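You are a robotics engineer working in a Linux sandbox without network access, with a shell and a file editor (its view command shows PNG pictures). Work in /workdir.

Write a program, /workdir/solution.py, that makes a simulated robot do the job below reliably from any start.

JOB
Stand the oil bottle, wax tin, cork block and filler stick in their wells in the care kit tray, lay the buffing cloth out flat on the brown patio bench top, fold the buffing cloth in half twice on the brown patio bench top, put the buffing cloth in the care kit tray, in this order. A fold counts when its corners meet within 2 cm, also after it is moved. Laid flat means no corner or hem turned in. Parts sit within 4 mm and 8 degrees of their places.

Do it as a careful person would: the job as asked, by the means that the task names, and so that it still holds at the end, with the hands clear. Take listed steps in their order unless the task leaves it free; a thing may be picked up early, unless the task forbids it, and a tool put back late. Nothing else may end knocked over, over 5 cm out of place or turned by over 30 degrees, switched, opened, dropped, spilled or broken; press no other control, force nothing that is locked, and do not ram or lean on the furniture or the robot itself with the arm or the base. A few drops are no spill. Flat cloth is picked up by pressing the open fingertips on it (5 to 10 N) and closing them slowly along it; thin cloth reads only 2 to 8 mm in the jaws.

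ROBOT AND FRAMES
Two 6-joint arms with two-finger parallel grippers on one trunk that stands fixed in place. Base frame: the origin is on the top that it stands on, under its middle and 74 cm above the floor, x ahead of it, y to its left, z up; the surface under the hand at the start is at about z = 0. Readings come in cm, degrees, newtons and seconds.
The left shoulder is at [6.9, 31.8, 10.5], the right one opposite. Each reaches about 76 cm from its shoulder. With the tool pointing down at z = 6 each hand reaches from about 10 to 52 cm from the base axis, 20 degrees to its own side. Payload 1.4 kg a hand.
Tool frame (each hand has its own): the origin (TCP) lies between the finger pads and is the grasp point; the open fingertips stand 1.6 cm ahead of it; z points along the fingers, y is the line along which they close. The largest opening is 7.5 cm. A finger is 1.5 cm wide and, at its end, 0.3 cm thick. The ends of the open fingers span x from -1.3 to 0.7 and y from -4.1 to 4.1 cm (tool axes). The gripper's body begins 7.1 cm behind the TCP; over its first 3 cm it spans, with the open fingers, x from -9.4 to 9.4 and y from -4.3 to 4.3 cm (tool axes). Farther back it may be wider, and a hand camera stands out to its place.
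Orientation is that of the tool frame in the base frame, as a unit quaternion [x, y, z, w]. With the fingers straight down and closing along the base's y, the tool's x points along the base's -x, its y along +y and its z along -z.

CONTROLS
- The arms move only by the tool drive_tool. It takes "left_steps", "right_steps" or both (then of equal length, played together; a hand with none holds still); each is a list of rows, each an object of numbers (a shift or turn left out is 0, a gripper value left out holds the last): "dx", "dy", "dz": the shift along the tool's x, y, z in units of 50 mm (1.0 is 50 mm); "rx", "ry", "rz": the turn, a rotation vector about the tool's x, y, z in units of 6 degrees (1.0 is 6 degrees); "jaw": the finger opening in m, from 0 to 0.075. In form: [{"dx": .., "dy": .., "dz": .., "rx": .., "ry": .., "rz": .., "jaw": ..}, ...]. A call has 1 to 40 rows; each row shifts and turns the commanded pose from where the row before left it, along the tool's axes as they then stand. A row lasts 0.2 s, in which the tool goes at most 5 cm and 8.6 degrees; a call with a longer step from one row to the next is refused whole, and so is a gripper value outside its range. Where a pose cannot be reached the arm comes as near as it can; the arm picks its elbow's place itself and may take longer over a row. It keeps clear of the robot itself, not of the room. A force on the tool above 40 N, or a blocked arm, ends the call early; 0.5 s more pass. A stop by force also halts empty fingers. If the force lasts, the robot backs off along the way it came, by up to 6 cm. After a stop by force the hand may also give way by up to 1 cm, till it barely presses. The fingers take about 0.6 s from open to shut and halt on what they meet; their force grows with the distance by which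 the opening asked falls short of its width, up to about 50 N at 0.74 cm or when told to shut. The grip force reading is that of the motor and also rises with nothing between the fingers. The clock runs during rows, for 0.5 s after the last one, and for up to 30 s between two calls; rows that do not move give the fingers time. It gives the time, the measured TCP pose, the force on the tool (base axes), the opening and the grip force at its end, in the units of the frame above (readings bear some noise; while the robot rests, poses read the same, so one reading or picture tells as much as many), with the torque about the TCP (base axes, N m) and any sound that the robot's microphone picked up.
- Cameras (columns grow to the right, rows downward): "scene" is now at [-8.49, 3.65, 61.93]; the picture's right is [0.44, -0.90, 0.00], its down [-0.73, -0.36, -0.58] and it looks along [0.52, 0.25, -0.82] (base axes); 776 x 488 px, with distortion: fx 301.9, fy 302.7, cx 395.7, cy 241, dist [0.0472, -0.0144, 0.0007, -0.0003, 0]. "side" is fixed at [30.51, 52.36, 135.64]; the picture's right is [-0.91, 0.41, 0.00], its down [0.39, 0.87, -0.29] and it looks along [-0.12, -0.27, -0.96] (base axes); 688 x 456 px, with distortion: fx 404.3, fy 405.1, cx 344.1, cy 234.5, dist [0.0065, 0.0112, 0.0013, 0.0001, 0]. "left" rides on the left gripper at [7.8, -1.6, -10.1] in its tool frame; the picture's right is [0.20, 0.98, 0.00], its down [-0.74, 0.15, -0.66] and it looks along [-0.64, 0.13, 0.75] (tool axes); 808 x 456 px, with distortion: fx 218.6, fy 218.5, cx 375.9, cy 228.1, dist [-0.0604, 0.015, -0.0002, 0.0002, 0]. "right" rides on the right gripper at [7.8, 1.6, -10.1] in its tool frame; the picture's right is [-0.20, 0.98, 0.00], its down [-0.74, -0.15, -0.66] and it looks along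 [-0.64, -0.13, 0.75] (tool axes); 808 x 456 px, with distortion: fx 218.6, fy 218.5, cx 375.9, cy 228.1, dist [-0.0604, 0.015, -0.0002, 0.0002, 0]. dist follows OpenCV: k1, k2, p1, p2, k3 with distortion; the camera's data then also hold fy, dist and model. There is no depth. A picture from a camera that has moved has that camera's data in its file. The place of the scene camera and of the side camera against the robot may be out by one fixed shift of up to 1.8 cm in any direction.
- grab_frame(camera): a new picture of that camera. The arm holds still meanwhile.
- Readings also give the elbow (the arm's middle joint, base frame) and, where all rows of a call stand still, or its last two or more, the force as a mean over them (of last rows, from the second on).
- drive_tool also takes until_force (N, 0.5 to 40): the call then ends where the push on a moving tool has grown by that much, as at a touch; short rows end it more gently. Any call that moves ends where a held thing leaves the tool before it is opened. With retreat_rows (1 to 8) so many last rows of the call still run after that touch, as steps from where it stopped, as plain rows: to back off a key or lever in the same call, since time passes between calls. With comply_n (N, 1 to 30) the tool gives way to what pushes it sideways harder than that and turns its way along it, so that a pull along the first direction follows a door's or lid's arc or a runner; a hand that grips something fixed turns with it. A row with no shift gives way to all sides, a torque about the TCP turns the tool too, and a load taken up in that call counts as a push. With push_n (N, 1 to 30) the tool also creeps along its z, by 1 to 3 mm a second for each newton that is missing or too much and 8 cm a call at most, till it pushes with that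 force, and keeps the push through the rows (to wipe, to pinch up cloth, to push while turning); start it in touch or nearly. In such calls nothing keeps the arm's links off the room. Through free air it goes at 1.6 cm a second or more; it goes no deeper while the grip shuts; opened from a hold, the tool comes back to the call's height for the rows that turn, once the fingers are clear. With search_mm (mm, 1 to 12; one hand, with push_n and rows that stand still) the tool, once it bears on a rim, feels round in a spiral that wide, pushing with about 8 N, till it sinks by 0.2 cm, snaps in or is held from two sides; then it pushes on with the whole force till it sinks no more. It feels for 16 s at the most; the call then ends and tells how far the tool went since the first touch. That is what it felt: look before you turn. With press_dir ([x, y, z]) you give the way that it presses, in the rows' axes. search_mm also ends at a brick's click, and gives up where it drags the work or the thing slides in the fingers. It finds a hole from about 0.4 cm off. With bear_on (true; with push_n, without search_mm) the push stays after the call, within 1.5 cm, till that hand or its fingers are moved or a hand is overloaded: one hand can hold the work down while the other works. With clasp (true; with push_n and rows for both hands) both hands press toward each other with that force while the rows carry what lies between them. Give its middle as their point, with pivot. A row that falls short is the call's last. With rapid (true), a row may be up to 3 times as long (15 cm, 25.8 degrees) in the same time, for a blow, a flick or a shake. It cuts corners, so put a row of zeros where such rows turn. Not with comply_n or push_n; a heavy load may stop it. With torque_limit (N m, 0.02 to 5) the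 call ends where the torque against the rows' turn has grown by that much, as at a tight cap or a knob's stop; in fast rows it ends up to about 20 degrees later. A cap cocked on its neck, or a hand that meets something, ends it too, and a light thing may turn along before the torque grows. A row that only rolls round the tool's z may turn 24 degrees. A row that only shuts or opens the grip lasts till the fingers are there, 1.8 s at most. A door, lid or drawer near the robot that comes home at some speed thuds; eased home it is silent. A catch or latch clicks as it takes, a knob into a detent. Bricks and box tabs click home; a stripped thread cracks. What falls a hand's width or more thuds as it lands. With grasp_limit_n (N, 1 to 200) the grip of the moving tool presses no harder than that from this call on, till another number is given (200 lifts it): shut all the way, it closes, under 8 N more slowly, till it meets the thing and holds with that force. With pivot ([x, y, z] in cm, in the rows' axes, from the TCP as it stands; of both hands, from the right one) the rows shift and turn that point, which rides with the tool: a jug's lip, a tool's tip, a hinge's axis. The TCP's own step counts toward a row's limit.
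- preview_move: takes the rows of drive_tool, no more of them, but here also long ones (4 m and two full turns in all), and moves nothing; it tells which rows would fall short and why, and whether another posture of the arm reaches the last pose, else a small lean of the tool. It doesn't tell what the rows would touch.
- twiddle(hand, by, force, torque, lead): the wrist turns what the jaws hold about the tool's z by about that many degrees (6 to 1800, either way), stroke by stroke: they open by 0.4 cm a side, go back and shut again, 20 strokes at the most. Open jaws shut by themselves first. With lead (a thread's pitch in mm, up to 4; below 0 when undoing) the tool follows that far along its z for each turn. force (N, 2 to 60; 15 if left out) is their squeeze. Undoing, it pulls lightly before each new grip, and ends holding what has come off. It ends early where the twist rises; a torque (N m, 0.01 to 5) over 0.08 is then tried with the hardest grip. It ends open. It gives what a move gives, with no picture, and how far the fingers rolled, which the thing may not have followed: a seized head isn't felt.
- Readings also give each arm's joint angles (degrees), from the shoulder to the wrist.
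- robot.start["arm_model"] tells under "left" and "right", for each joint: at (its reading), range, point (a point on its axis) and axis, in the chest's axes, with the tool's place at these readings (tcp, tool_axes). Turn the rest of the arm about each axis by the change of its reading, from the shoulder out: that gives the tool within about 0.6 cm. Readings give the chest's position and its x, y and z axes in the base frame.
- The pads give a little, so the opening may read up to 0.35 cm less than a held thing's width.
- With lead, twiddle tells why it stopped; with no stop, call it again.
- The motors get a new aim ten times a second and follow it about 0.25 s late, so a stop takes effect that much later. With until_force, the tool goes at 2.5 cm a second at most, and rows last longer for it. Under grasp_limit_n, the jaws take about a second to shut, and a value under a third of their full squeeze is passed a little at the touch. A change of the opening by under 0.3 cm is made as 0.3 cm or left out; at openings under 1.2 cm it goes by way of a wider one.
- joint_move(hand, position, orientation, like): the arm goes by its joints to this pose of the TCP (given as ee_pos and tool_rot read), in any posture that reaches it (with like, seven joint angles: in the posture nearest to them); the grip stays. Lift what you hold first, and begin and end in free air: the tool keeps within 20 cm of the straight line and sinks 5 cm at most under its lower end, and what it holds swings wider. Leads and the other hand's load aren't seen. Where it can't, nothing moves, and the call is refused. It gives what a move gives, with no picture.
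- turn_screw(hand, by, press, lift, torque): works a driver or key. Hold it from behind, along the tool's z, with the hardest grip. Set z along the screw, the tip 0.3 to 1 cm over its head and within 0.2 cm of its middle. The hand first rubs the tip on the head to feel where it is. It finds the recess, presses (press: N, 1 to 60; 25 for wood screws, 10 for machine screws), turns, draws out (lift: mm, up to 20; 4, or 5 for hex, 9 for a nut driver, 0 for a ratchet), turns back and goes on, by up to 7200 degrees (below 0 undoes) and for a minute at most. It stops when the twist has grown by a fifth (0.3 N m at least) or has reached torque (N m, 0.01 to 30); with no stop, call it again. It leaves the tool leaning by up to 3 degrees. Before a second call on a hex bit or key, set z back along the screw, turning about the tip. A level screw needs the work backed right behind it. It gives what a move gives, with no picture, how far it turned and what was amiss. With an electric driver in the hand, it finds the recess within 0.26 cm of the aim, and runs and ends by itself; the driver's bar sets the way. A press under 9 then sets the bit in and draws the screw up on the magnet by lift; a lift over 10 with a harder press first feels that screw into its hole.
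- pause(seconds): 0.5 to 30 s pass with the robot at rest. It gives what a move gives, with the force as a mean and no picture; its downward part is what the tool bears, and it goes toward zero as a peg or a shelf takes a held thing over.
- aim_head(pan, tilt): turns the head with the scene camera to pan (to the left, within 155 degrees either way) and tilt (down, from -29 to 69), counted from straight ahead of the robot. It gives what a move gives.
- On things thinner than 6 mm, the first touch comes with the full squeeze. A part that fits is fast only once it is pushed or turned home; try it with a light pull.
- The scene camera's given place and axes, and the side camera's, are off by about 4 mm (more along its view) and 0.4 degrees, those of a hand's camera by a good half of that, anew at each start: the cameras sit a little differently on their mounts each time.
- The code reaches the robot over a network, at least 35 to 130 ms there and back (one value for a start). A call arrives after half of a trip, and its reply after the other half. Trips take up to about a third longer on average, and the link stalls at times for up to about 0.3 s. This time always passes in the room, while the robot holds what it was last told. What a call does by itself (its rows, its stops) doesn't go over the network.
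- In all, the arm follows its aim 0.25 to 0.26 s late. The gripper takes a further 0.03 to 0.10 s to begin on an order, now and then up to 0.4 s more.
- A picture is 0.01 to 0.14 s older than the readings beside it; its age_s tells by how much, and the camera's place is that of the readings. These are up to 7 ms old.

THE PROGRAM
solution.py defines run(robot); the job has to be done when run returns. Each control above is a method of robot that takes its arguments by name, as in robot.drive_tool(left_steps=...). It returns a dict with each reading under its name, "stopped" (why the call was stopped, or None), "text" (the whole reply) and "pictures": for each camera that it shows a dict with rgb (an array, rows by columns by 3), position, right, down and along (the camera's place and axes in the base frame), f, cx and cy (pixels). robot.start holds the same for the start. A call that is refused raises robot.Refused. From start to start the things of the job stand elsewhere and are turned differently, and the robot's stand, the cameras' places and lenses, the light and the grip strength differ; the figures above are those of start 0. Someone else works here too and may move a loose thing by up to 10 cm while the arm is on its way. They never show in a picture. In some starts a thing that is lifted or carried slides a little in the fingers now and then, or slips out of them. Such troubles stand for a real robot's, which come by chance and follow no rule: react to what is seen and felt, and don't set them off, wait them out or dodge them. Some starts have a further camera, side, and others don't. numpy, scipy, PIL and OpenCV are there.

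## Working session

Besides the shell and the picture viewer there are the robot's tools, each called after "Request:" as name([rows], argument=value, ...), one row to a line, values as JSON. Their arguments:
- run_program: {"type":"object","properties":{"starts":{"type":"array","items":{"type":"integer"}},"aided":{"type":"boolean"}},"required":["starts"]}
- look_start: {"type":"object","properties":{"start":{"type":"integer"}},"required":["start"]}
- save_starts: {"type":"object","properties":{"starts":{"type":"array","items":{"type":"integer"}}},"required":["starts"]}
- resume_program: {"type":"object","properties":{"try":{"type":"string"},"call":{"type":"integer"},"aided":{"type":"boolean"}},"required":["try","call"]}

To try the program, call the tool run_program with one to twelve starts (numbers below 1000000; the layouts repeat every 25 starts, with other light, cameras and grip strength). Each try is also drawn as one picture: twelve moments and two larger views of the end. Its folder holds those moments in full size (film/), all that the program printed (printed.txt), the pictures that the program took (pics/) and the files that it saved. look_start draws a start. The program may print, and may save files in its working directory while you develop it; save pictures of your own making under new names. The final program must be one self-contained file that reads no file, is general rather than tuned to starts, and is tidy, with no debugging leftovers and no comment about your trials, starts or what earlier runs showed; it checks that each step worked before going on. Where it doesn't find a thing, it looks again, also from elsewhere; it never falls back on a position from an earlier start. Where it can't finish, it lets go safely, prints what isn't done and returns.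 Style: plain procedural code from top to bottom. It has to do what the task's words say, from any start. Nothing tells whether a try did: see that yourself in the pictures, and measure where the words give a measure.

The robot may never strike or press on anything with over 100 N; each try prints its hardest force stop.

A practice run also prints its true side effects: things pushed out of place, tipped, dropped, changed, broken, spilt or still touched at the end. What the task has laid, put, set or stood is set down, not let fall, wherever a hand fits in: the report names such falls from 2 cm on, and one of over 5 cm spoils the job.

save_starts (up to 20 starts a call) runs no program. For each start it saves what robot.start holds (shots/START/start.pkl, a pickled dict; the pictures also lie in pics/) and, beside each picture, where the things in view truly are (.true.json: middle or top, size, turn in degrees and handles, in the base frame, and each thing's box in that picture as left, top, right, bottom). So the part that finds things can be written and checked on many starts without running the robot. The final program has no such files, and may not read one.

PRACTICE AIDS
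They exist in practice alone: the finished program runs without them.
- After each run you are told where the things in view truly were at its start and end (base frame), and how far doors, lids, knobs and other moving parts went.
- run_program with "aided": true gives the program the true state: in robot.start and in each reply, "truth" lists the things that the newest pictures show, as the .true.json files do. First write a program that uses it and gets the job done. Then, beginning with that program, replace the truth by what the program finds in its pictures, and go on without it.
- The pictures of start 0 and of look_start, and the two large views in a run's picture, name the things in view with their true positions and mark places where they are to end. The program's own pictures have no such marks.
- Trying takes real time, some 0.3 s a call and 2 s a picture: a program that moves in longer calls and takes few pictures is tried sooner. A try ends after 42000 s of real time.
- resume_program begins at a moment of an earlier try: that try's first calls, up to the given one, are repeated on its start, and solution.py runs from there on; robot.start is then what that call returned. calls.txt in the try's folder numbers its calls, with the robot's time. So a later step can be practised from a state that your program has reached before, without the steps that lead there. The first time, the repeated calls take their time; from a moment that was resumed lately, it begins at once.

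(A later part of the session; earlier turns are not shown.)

View /workdir/dev/m1.png

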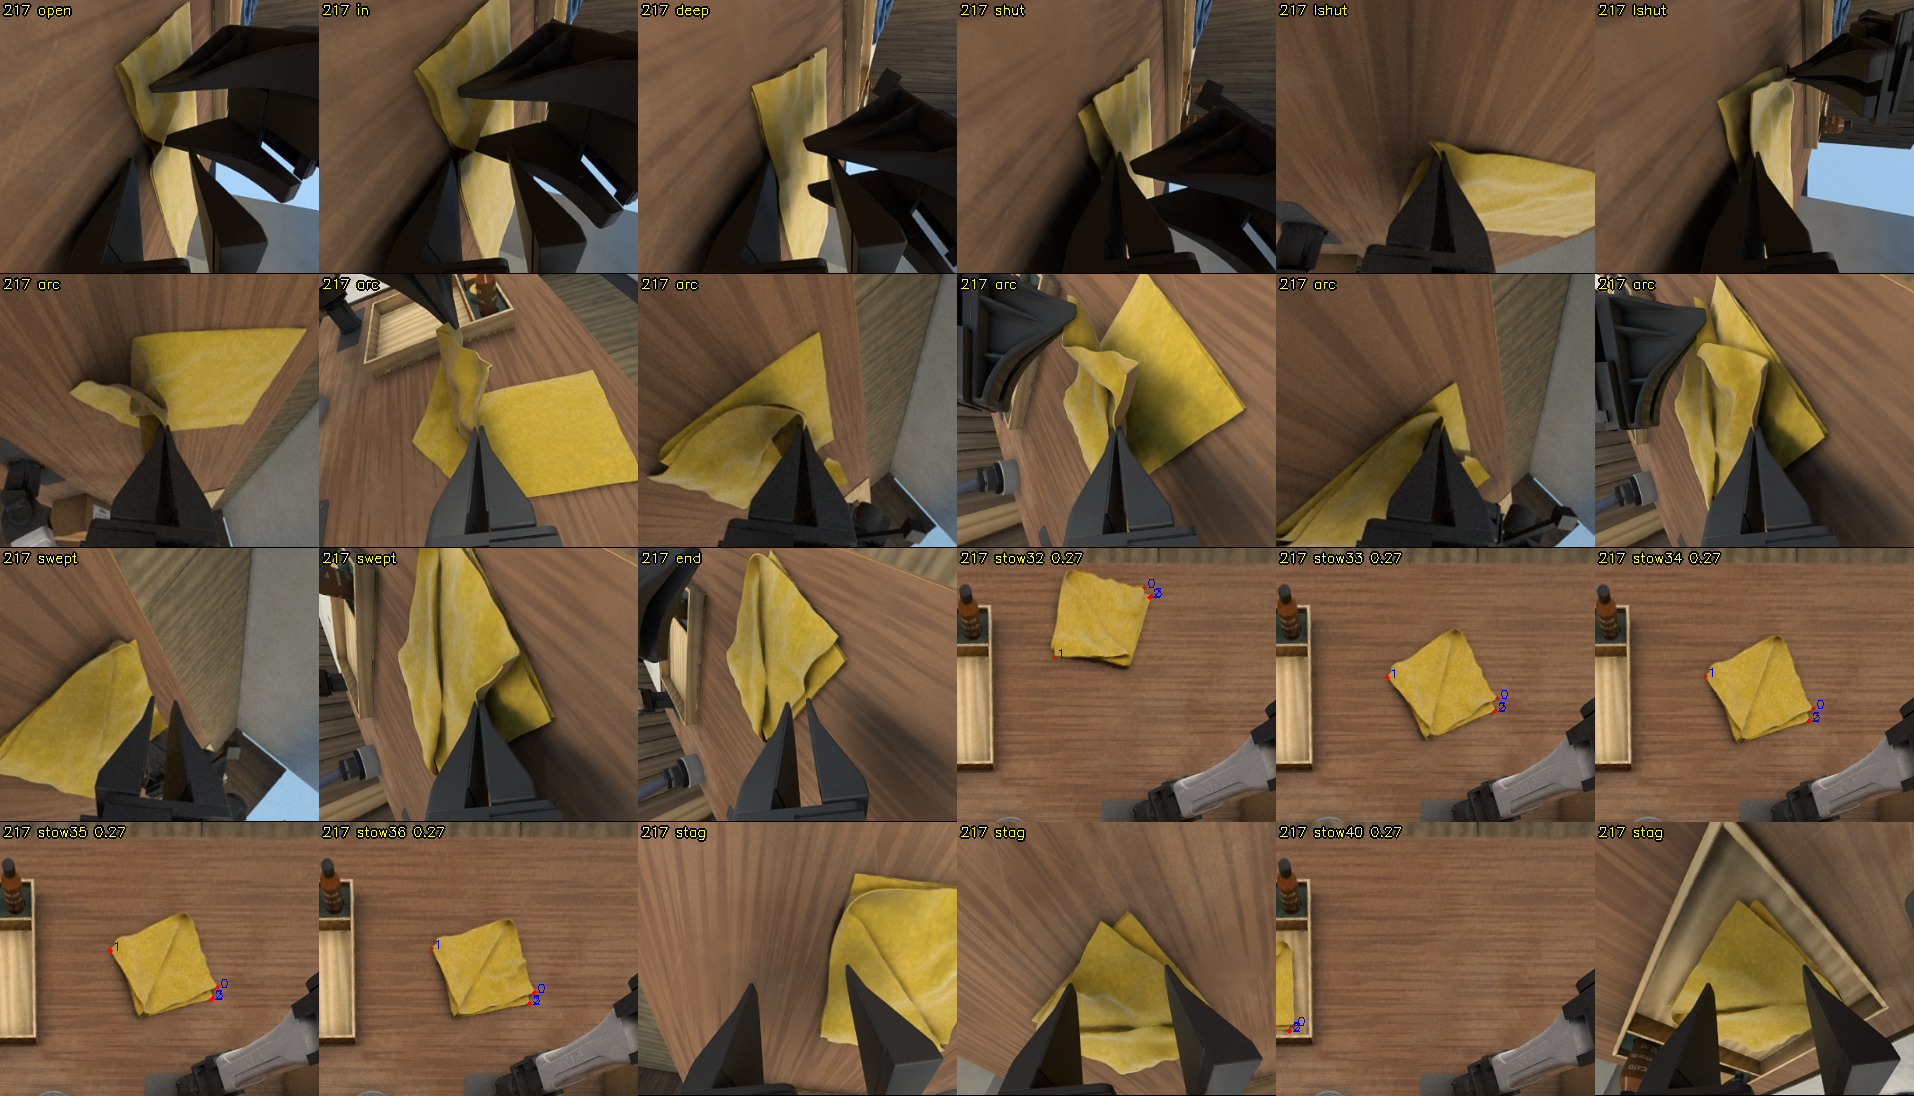

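```bash
cd /workdir/dev; wc -l src/*.py; cat src/00_head.py src/10_geometry.py src/20_hand.py
```

```text
    82 src/00_head.py
   247 src/10_geometry.py
    83 src/20_hand.py
   157 src/30_tray.py
   281 src/40_motion.py
   115 src/50_looking.py
   172 src/60_part_sight.py
    91 src/62_parts.py
   233 src/64_stand.py
   174 src/70_cloth.py
   169 src/72_pinch.py
   260 src/74_flatten.py
   126 src/76_fold.py
   216 src/78_flip.py
   113 src/80_stow.py
    45 src/90_run.py
  2564 total
"""Stock the care kit tray: stand four parts in their wells, then flatten, fold and stow the cloth.

Lengths are in cm and angles in degrees, in the robot's base frame unless said otherwise.
"""
import contextlib
import itertools
import math
import re
from types import SimpleNamespace

import cv2
import numpy as np
from scipy import ndimage
from scipy.optimize import least_squares
from scipy.spatial.transform import Rotation

HANDS = ("left", "right")
UP = np.array([0.0, 0.0, 1.0])
DOWN = np.diag([-1.0, 1.0, -1.0])

# The arms: pan, shoulder, elbow, wrist pitch, wrist side and roll.
ARM_BASE = {"left": np.array([6.0, 30.0, 10.5]), "right": np.array([6.0, -30.0, 10.5])}
SHOULDER_OUT, UPPER_ARM, WRIST_LINK = 2.0, 26.4, 7.4
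FOREARM = np.array([24.5, 0.0, 6.0])
TOOL_OFFSET = np.array([4.4, 0.0, 16.63])
FINGERTIP = np.array([0.1, 0.0, 1.6])
JOINT_LOW = np.array([-148.0, -88.0, -68.0, -178.0, -88.0, -118.0])
JOINT_HIGH = np.array([148.0, 118.0, 57.0, -2.0, 88.0, 118.0])
STRETCHED = -46.0
# The room that the arms keep between their generously drawn outlines: in general, and while they work hand in hand.
BERTH, CLOSE_BERTH = 1.2, -5.0
FRICTION_LAG = np.array([0.37, 1.12, 0.86, 0.78, 0.7, 0.74])
STIFFNESS = np.array([80.0, 80.0, 80.0, 10.0, 10.0, 10.0])
# How far out an arm may be: its joints' zeros, its base's place, and its camera's place and aim.
ERROR_SPREAD = np.array([1.5, 1.5, 2.0, 2.5, 2.5, 4.0] + [2.0] * 3 + [0.15] * 3 + [0.3] * 3)
# Tool poses from which a hand's camera sees the tray: offset from the tray, pitch, side tilt and roll.
CALIBRATION_VIEWS = {
    "left": (((0, 4, 20), 22, 0, 0), ((12, -4, 19), 27, 0, 0), ((8, 8, 19), 22, 0, -40),
             ((-2, -12, 20), 25, 0, 50), ((-6, 0, 18), 15, 20, 0)),
    "right": (((0, -14, 22), 35, 0, 0), ((-10, -14, 20), 22, 0, 0), ((-12, -8, 22), 30, 0, -40),
              ((6, -20, 20), 27, 0, 50), ((6, -24, 24), 35, 30, 40)),
}

# The tray, in its own frame: the origin is under its middle, x points to the rack with the wells.
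TRAY_HALF, TRAY_HEIGHT, TRAY_FLOOR, RACK_TOP = (16.5, 12.8), 3.6, 0.6, 2.3
BAY_CENTRE, BAY_HALF = np.array([-3.93, 0.0]), (11.94, 12.17)
RACK_CENTRE, RACK_HALF = np.array([12.2, 0.0]), (3.67, 12.17)
TRAY_WALLS = (((-16.19, 0), (0.31, 12.8)), ((8.27, 0), (0.26, 12.8)), ((16.19, 0), (0.31, 12.8)),
              ((0, -12.49), (16.5, 0.31)), ((0, 12.49), (16.5, 0.31)))

# Colours against the bench's, as logarithms (brightness when lit from above, red over green, green over blue),
# and how loosely they hold: steel mirrors what is round it.
AMBER, BROWN, BLACK = (-0.1, 0.2, 0.3, 1), (-0.1, 0.02, 0.13, 1), (-0.35, -0.25, -0.25, 1)
STEEL, YELLOW, CORK = (0.15, -0.22, -0.12, 2.2), (0.31, -0.07, 0.7, 1), (0.25, -0.03, 0.11, 1)
GREY, GREEN, ORANGE = (0.5, -0.19, -0.17, 1), (0.1, -0.3, -0.16, 1), (0.24, 0.02, 0.16, 1)
SHADE = np.array([-0.75, 0.07, 0.06])
# The parts in the order of the job. A size is a radius or two half sides; grip is how far above the foot
# the fingers end; sure is the score from which a sighting counts.
# A profile runs from the foot to the top's middle: share of the size, height, colour from there on.
PARTS = (
    SimpleNamespace(name="oil bottle", size=(1.95,), height=10.4, grip=4.0, sure=0.95, well=(2.08,), seat=np.array([12.28, -8.85]),
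                    profile=((1, 0, BROWN), (1, 7.25, AMBER), (0.59, 8.55, BLACK), (0.59, 10.4, BLACK), (0, 10.4, None))),
    SimpleNamespace(name="wax tin", size=(2.7,), height=3.8, grip=2.05, sure=1.0, well=(2.83,), seat=np.array([12.28, -2.23]),
                    profile=((1, 0, STEEL), (1, 3.8, None), (0.91, 3.8, YELLOW), (0, 3.8, None))),
    SimpleNamespace(name="cork block", size=(2.8, 1.8), height=3.8, grip=2.05, sure=1.25, well=(2.95, 1.95), seat=np.array([12.28, 5.02]),
                    profile=((1, 0, CORK), (1, 3.8, CORK), (0, 3.8, None))),
    SimpleNamespace(name="filler stick", size=(0.9,), height=6.8, grip=4.3, sure=1.05, well=(1.03,), seat=np.array([12.28, 9.84]),
                    profile=((1, 0, GREY), (1, 2.0, GREEN), (1, 4.35, ORANGE), (1, 6.8, ORANGE), (0, 6.8, None))),
)
GRIP_FORCE, GRIP_SLACK, RELEASE_SLACK = 40.0, 2.4, 1.0
CLOTH_STEPS = ("lay the cloth out flat", "fold it in half twice", "put it in the tray")
CLOTH_SIDE, FOLDED_SIDE, PINCH_OPENING, RIDGE_OPENING, ARCH_OPENING, SIDE_OPENING = 35.0, 17.5, 4.0, 4.4, 6.4, 4.5
# How much may seem to be missing at a corner that isn't turned in, from afar and from close by,
# and how far apart folded corners may seem to be.
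CORNER_GAP, BLUNT_TIP, FOLD_SLACK = 1.3, 0.47, 1.9
# Where the halved cloth lies for the second fold, and how hard the fingers bear down to move more than its top layer.
STRIP_PLACE, LAYERS_FORCE, SCOOP_FORCE = np.array([42.0, -19.0]), 12.0, 6.0
# How far from the middle of its fold, towards the loose corners, the folded cloth is carried.
FOLD_GRIP = 4.5
# How hanging cloth is brought down, in shares of the way and of the height: onto the bench, or over its edge.
SWOOP = (0, 0.11, 0.4, 0.69, 0.89, 0.99, 1), (1, 0.91, 0.74, 0.54, 0.3, 0.1, 0)
DRAG = (0, 0, 0.14, 0.55, 0.84, 1), (1, 0.33, 0.32, 0.26, 0.08, 0)
# --------------------------------------------------------------------------- geometry


def rot(vector):
    """Rotation matrix of a rotation vector in degrees."""
    return cv2.Rodrigues(np.radians(np.asarray(vector, float)))[0]


def rotvec(matrix):
    """Rotation vector, in degrees, of a rotation matrix."""
    return np.degrees(cv2.Rodrigues(np.ascontiguousarray(matrix, float))[0].ravel())


def rot_x(angle):
    c, s = math.cos(math.radians(angle)), math.sin(math.radians(angle))
    return np.array([[1, 0, 0], [0, c, -s], [0, s, c]])


def rot_y(angle):
    c, s = math.cos(math.radians(angle)), math.sin(math.radians(angle))
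    return np.array([[c, 0, s], [0, 1, 0], [-s, 0, c]])


def rot_z(angle):
    c, s = math.cos(math.radians(angle)), math.sin(math.radians(angle))
    return np.array([[c, -s, 0], [s, c, 0], [0, 0, 1]])


def attitude(yaw, pitch=0.0):
    """Tool axes with level jaws, the fingers tipped from straight down towards the heading yaw."""
    return rot_z(yaw) @ rot_y(-pitch) @ DOWN


def norm(vector):
    return float(np.linalg.norm(vector))


def unit(vector):
    return np.asarray(vector, float) / max(norm(vector), 1e-9)


def heading(vector):
    return math.degrees(math.atan2(vector[1], vector[0]))


def direction(angle):
    return np.array([math.cos(math.radians(angle)), math.sin(math.radians(angle))])


def wrap(angle, period=360.0):
    return (angle + period / 2) % period - period / 2


def at_height(point, z):
    return np.array([point[0], point[1], z], float)


def compose(a, b):
    """Poses are pairs of position and axes; this is pose b, given in frame a, in a's parent frame."""
    return a[0] + a[1] @ b[0], a[1] @ b[1]


def invert(pose):
    return -pose[1].T @ pose[0], pose[1].T


def nudge(pose, change):
    """The pose shifted by change[:3] and turned by change[3:], both in the parent's axes."""
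    return pose[0] + change[:3], rot(change[3:6]) @ pose[1]


def blend(a, b, share):
    return a[0] + (b[0] - a[0]) * share, a[1] @ rot(rotvec(a[1].T @ b[1]) * share)


def place_points(pose, points):
    return np.asarray(points) @ pose[1].T + pose[0]


def grid_points(xs, ys, cell, z=0.0):
    """A level grid of points; x grows with the rows and y with the columns."""
    x, y = np.mgrid[xs[0]:xs[1] + cell / 2:cell, ys[0]:ys[1] + cell / 2:cell]
    return np.stack([x, y, np.full(x.shape, float(z))], -1)


# --------------------------------------------------------------------------- arm model


def tip_pose(point, axes):
    """The tool's pose with the fingertips at a point."""
    return np.asarray(point, float) - axes @ FINGERTIP, axes


def tip_of(pose):
    return pose[0] + pose[1] @ FINGERTIP


def chain(hand, q):
    """Elbow, wrist and tool pose for the joint angles (all zero: upper arm upright, tool down)."""
    axes = rot_z(q[0])
    point = ARM_BASE[hand] + axes[:, 0] * SHOULDER_OUT
    axes = axes @ rot_y(q[1])
    elbow = point + axes[:, 2] * UPPER_ARM
    axes = axes @ rot_y(q[2])
    wrist = elbow + axes @ FOREARM
    axes = axes @ rot_y(q[3])
    point = wrist - axes[:, 2] * WRIST_LINK
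    axes = axes @ rot_x(q[4]) @ rot_z(q[5]) @ DOWN
    return elbow, wrist, (point + axes @ TOOL_OFFSET, axes)


def forward(hand, q):
    return chain(hand, q)[2]


def inverse(hand, pose):
    """Joint angles for a tool pose, or None beyond the arm's length."""
    point = pose[0] - pose[1] @ TOOL_OFFSET - ARM_BASE[hand]
    pan = heading(point)
    m = rot_z(-pan) @ pose[1] @ DOWN
    pitch = math.atan2(m[0, 2], m[2, 2])
    out = math.hypot(point[0], point[1]) - SHOULDER_OUT + WRIST_LINK * math.sin(pitch)
    up = point[2] + WRIST_LINK * math.cos(pitch)
    fore = math.hypot(FOREARM[0], FOREARM[2])
    cosine = (out ** 2 + up ** 2 - UPPER_ARM ** 2 - fore ** 2) / (2 * UPPER_ARM * fore)
    if abs(cosine) > 1:
        return None
    bend = math.acos(cosine)
    shoulder = math.atan2(out, up) - math.atan2(fore * math.sin(bend), UPPER_ARM + fore * cosine)
    elbow = bend - math.atan2(FOREARM[0], FOREARM[2])
    side, roll = -math.asin(max(-1.0, min(1.0, m[1, 2]))), math.atan2(m[1, 0], m[1, 1])
    return np.r_[pan, np.degrees([shoulder, elbow, pitch - shoulder - elbow, side, roll])]


def true_pose(job, hand, q, errors=None):
    """Where the tool really is at these joint readings, by the calibration."""
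    errors = job.errors[hand] if errors is None else errors
    position, axes = forward(hand, q + errors[:6])
    return position + errors[6:9], axes


def camera_pose(job, hand, q, errors=None):
    errors = job.errors[hand] if errors is None else errors
    return compose(true_pose(job, hand, q, errors), nudge(job.mount[hand], errors[9:15]))


def joint_low(height):
    """The joints' lower limits for a tool at this height; high up, the arm mustn't be quite stretched."""
    return JOINT_LOW + (0, 0, np.clip((height - 14) / 2.5, 0, 12), 0, 0, 0)


def joints_for(job, hand, pose, margin=2.5):
    """The joint readings at which the tool really has this pose, or None if it can't get there."""
    q = inverse(hand, (pose[0] - job.errors[hand][6:9], pose[1]))
    if q is None:
        return None
    q = q - job.errors[hand][:6]
    return q if np.all(q > joint_low(pose[0][2]) + margin) and np.all(q < JOINT_HIGH - margin) else None


# --------------------------------------------------------------------------- cameras


def given_pose(picture):
    u, _, v = np.linalg.svd(np.array([picture["right"], picture["down"], picture["along"]]).T)
    return np.array(picture["position"], float), u @ v


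def make_view(picture):
    """A picture with its lens and its camera's pose."""
    return SimpleNamespace(
        rgb=np.ascontiguousarray(picture["rgb"]), pose=given_pose(picture), given=given_pose(picture),
        focal=np.array([picture["f"], picture.get("fy", picture["f"])]),
        centre=np.array([picture["cx"], picture["cy"]]),
        dist=np.array(picture.get("dist", np.zeros(5)), float), hidden=np.zeros(picture["rgb"].shape[:2], bool))


def project(view, points, pose=None):
    """Pixel positions of points; those behind the camera land far outside the picture."""
    position, axes = pose or view.pose
    local = (np.asarray(points, float) - position) @ axes
    depth = np.maximum(local[..., 2], 1e-3)
    x, y = local[..., 0] / depth, local[..., 1] / depth
    k1, k2, p1, p2, k3 = view.dist
    r2 = np.minimum(x * x + y * y, 4 if k2 < 0 else 9)
    gain = 1 + r2 * (k1 + r2 * (k2 + r2 * k3))
    u = x * gain + 2 * p1 * x * y + p2 * (r2 + 2 * x * x)
    v = y * gain + 2 * p2 * x * y + p1 * (r2 + 2 * y * y)
    return np.stack([u, v], -1) * view.focal + view.centre


def rays(view, pixels):
    pixels = np.asarray(pixels, float)
    matrix = np.array([[view.focal[0], 0, view.centre[0]], [0, view.focal[1], view.centre[1]], [0, 0, 1]])
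    flat = cv2.undistortPointsIter(pixels.reshape(-1, 1, 2), matrix, view.dist, None, None, (3, 30, 1e-5))
    return np.concatenate([flat.reshape(pixels.shape), np.ones(pixels.shape[:-1] + (1,))], -1) @ view.pose[1].T


def on_plane(view, pixels, z):
    """The points at height z that the pixels show."""
    ray = rays(view, pixels)
    return view.pose[0] + ray * ((z - view.pose[0][2]) / np.minimum(ray[..., 2], -1e-3))[..., None]


def sample(image, pixels, outside=0.0):
    """Interpolated values of a float image at an array of pixel positions."""
    pixels = np.asarray(pixels, np.float32)
    count = pixels.size // 2
    flat = np.zeros((count // 1024 + 1, 1024, 2), np.float32)
    flat.reshape(-1, 2)[:count] = np.clip(pixels.reshape(-1, 2), -1e4, 1e4)
    values = cv2.remap(image, flat, None, cv2.INTER_LINEAR, borderValue=(outside,) * 3)
    return values.reshape(-1, *image.shape[2:])[:count].reshape(pixels.shape[:-1] + image.shape[2:])


def visible(view, pixels):
    """Which pixels lie in the picture and aren't behind the robot's own hand."""
    return sample(view.hidden.astype(np.float32), pixels, 1.0) < 0.01


def smooth(view, sigma):
    return cv2.GaussianBlur(view.rgb.astype(np.float32), (0, 0), sigma)


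def find_edges(view, image, points, tangents, normals, signs, reach):
    """Search across each model edge for the step in the image that it should make.

    The image rises along the normal where the sign is 1 and falls where it is -1; with several
    channels, the strongest step of any kind counts. Gives the indices of the edges that were found,
    their pixels and the unit normals in the picture.
    """
    pixels = project(view, points)
    along = project(view, points + 0.02 * tangents) - pixels
    across = np.c_[-along[:, 1], along[:, 0]] / (np.linalg.norm(along, axis=1)[:, None] + 1e-12)
    across *= np.sign(((project(view, points + 0.02 * normals) - pixels) * across).sum(1))[:, None]
    usable = np.flatnonzero((signs != 0) & visible(view, pixels + 3 * across) & visible(view, pixels - 3 * across))
    offsets = np.arange(-reach - 0.5, reach + 0.51, 0.25)
    profile = sample(image, pixels[usable, None] + offsets[:, None] * across[usable, None])
    slope = profile[:, 4:] - profile[:, :-4]
    slope = np.linalg.norm(slope, axis=2) if slope.ndim == 3 else slope * signs[usable, None]
    offsets = offsets[2:-2]
    best = np.argmax(slope * np.exp(-0.5 * (offsets / reach) ** 2), axis=1)
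    inner, row = np.clip(best, 1, len(offsets) - 2), np.arange(len(usable))
    before, peak, after = slope[row, inner - 1], slope[row, inner], slope[row, inner + 1]
    shift = offsets[inner] + 0.25 * np.clip((before - after) / (2 * (before - 2 * peak + after) - 1e-6), -1, 1)
    good = (best == inner) & (peak > 2)
    found = usable[good]
    return found, pixels[found] + shift[good, None] * across[found], across[found]
# --------------------------------------------------------------------------- the hand's shape


def box_corners(xs, ys, zs):
    return np.array([(x, y, z) for x in xs for y in ys for z in zs], float)


def finger_corners(side, opening):
    """The corners of a finger in the tool's frame: four at its tip, then four at its root."""
    inner = side * opening / 2
    return np.r_[box_corners((-1.2, 0.6), (inner, inner + side * 0.35), (1.6,)),
                 box_corners((-6.2, 1.8), (inner, inner + side * 2.1), (-6.6,))]


def hide_hand(view, mount, opening):
    """Mark the pixels that show the camera's own gripper."""
    body = box_corners((-9.4, 1.2), (-6.0, 6.0), (-7.1, -9.0))
    mask = np.zeros(view.hidden.shape, np.uint8)
    for corners in (finger_corners(1, opening), finger_corners(-1, opening), body):
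        cv2.fillConvexPoly(mask, cv2.convexHull(project(view, corners, mount).astype(np.int32)), 1)
    view.hidden = cv2.dilate(mask, np.ones((17, 17))) > 0
    view.hidden[int(project(view, body, mount)[:, 1].min()) + 40:] = True


def hand_points(job, hand, opening):
    """Points all over the fingers, what they hold, the gripper's body and its camera, in the tool's frame."""
    points = [job.load[hand], box_corners(np.linspace(-9.4, 1.2, 7), np.linspace(-4.8, 4.8, 7), (-7.1, -10.0, -13.0)),
              box_corners((-8.0, -4.4, -0.8), (-3.5, 0.0, 3.5), (-16.0, -19.0)),
              job.mount[hand][0] + box_corners(*[(-1.7, 0.0, 1.7)] * 3)]
    for side in (-1, 1):
        tip, root = finger_corners(side, opening).reshape(2, 4, 3)
        for share in np.linspace(0, 1, 8):
            level = tip + (root - tip) * share
            points += [level, (level[:2] + level[2:]) / 2]
    return np.concatenate(points)


def distance_to(thing, points):
    """How far points are from a thing: a cylinder or a box, with its pose at the middle of its foot."""
    local = (points - thing.pose[0]) @ thing.pose[1]
    if len(thing.size) == 1:
        beyond = np.stack([np.linalg.norm(local[..., :2], axis=-1) - thing.size[0],
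                           np.abs(local[..., 2] - thing.height / 2) - thing.height / 2], -1)
    else:
        beyond = np.abs(local) - (*thing.size, thing.height)
    return np.linalg.norm(np.maximum(beyond, 0), axis=-1) + np.minimum(beyond.max(-1), 0)


def obstacles(job):
    """The camera's pole, the arms' feet, the tray's walls and the parts as far as they are known, these with a berth."""
    things = [SimpleNamespace(pose=(at_height(centre, 0), np.eye(3)), size=(radius,), height=height) for centre, radius, height in (
        ((0, 0), 2.5, 70.0), ((0, 0), 5.0, 14.0), (ARM_BASE["left"], 7.4, 17.0), (ARM_BASE["right"], 7.4, 17.0))]
    things += [SimpleNamespace(pose=compose(job.tray, (at_height(centre, 0), np.eye(3))), size=half, height=TRAY_HEIGHT)
               for centre, half in TRAY_WALLS if job.tray]
    return things + [SimpleNamespace(pose=job.places[part.name], size=np.add(part.size, 0.4), height=part.height + 0.5)
                     for part in PARTS if part.name in job.places]


def wrist_motor(q, pose):
    """The middle of the motor that stands out from the wrist."""
    return place_points(pose, -TOOL_OFFSET) + rot_z(q[0]) @ rot_y(sum(q[1:4])) @ (5.6, 0, -0.9)


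def clearance(job, hand, poses, opening):
    """The least distance between the hand and the things around, for each of these poses."""
    points = hand_points(job, hand, opening)
    may_touch = (points[:, 2] > -3) & (np.arange(len(points)) >= len(job.load[hand]))
    points = np.array([place_points(pose, points) for pose in poses])
    joints = [inverse(hand, pose) for pose in poses]
    motors = np.array([pose[0] + 30 * UP if q is None else wrist_motor(q, pose) for q, pose in zip(joints, poses)])
    return np.min([points[:, ~may_touch, 2].min(1)] + [np.minimum(distance_to(thing, points).min(1), distance_to(thing, motors) - 3.4)
                                                       for thing in obstacles(job)], axis=0)


def arm_gap(job, q):
    """The room between the two arms at these joint angles, each taken as a string of balls."""
    radii, clouds = np.r_[[5.0] * 7, 7.0, 6.5, 5.5, [4.5] * 3, 3.7, 4.2, 4.2, 4.0, 3.7, 2.6, 2.2], []
    for hand in HANDS:
        elbow, wrist, pose = chain(hand, q[hand])
        gripper = [(-4.4, 0, -16.6), (-4.4, 0, -12.1), (-4.4, 0, -8.1), (-2, 0, -4.1), (0, 0, 0), job.mount[hand][0]]
        clouds.append(np.r_[np.linspace(ARM_BASE[hand] + SHOULDER_OUT * rot_z(q[hand][0])[:, 0], elbow, 7),
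                            np.linspace(elbow, wrist, 7)[1:], [wrist_motor(q[hand], pose)], place_points(pose, gripper)])
    return (np.linalg.norm(clouds[0][:, None] - clouds[1], axis=-1) - radii[:, None] - radii).min()
```

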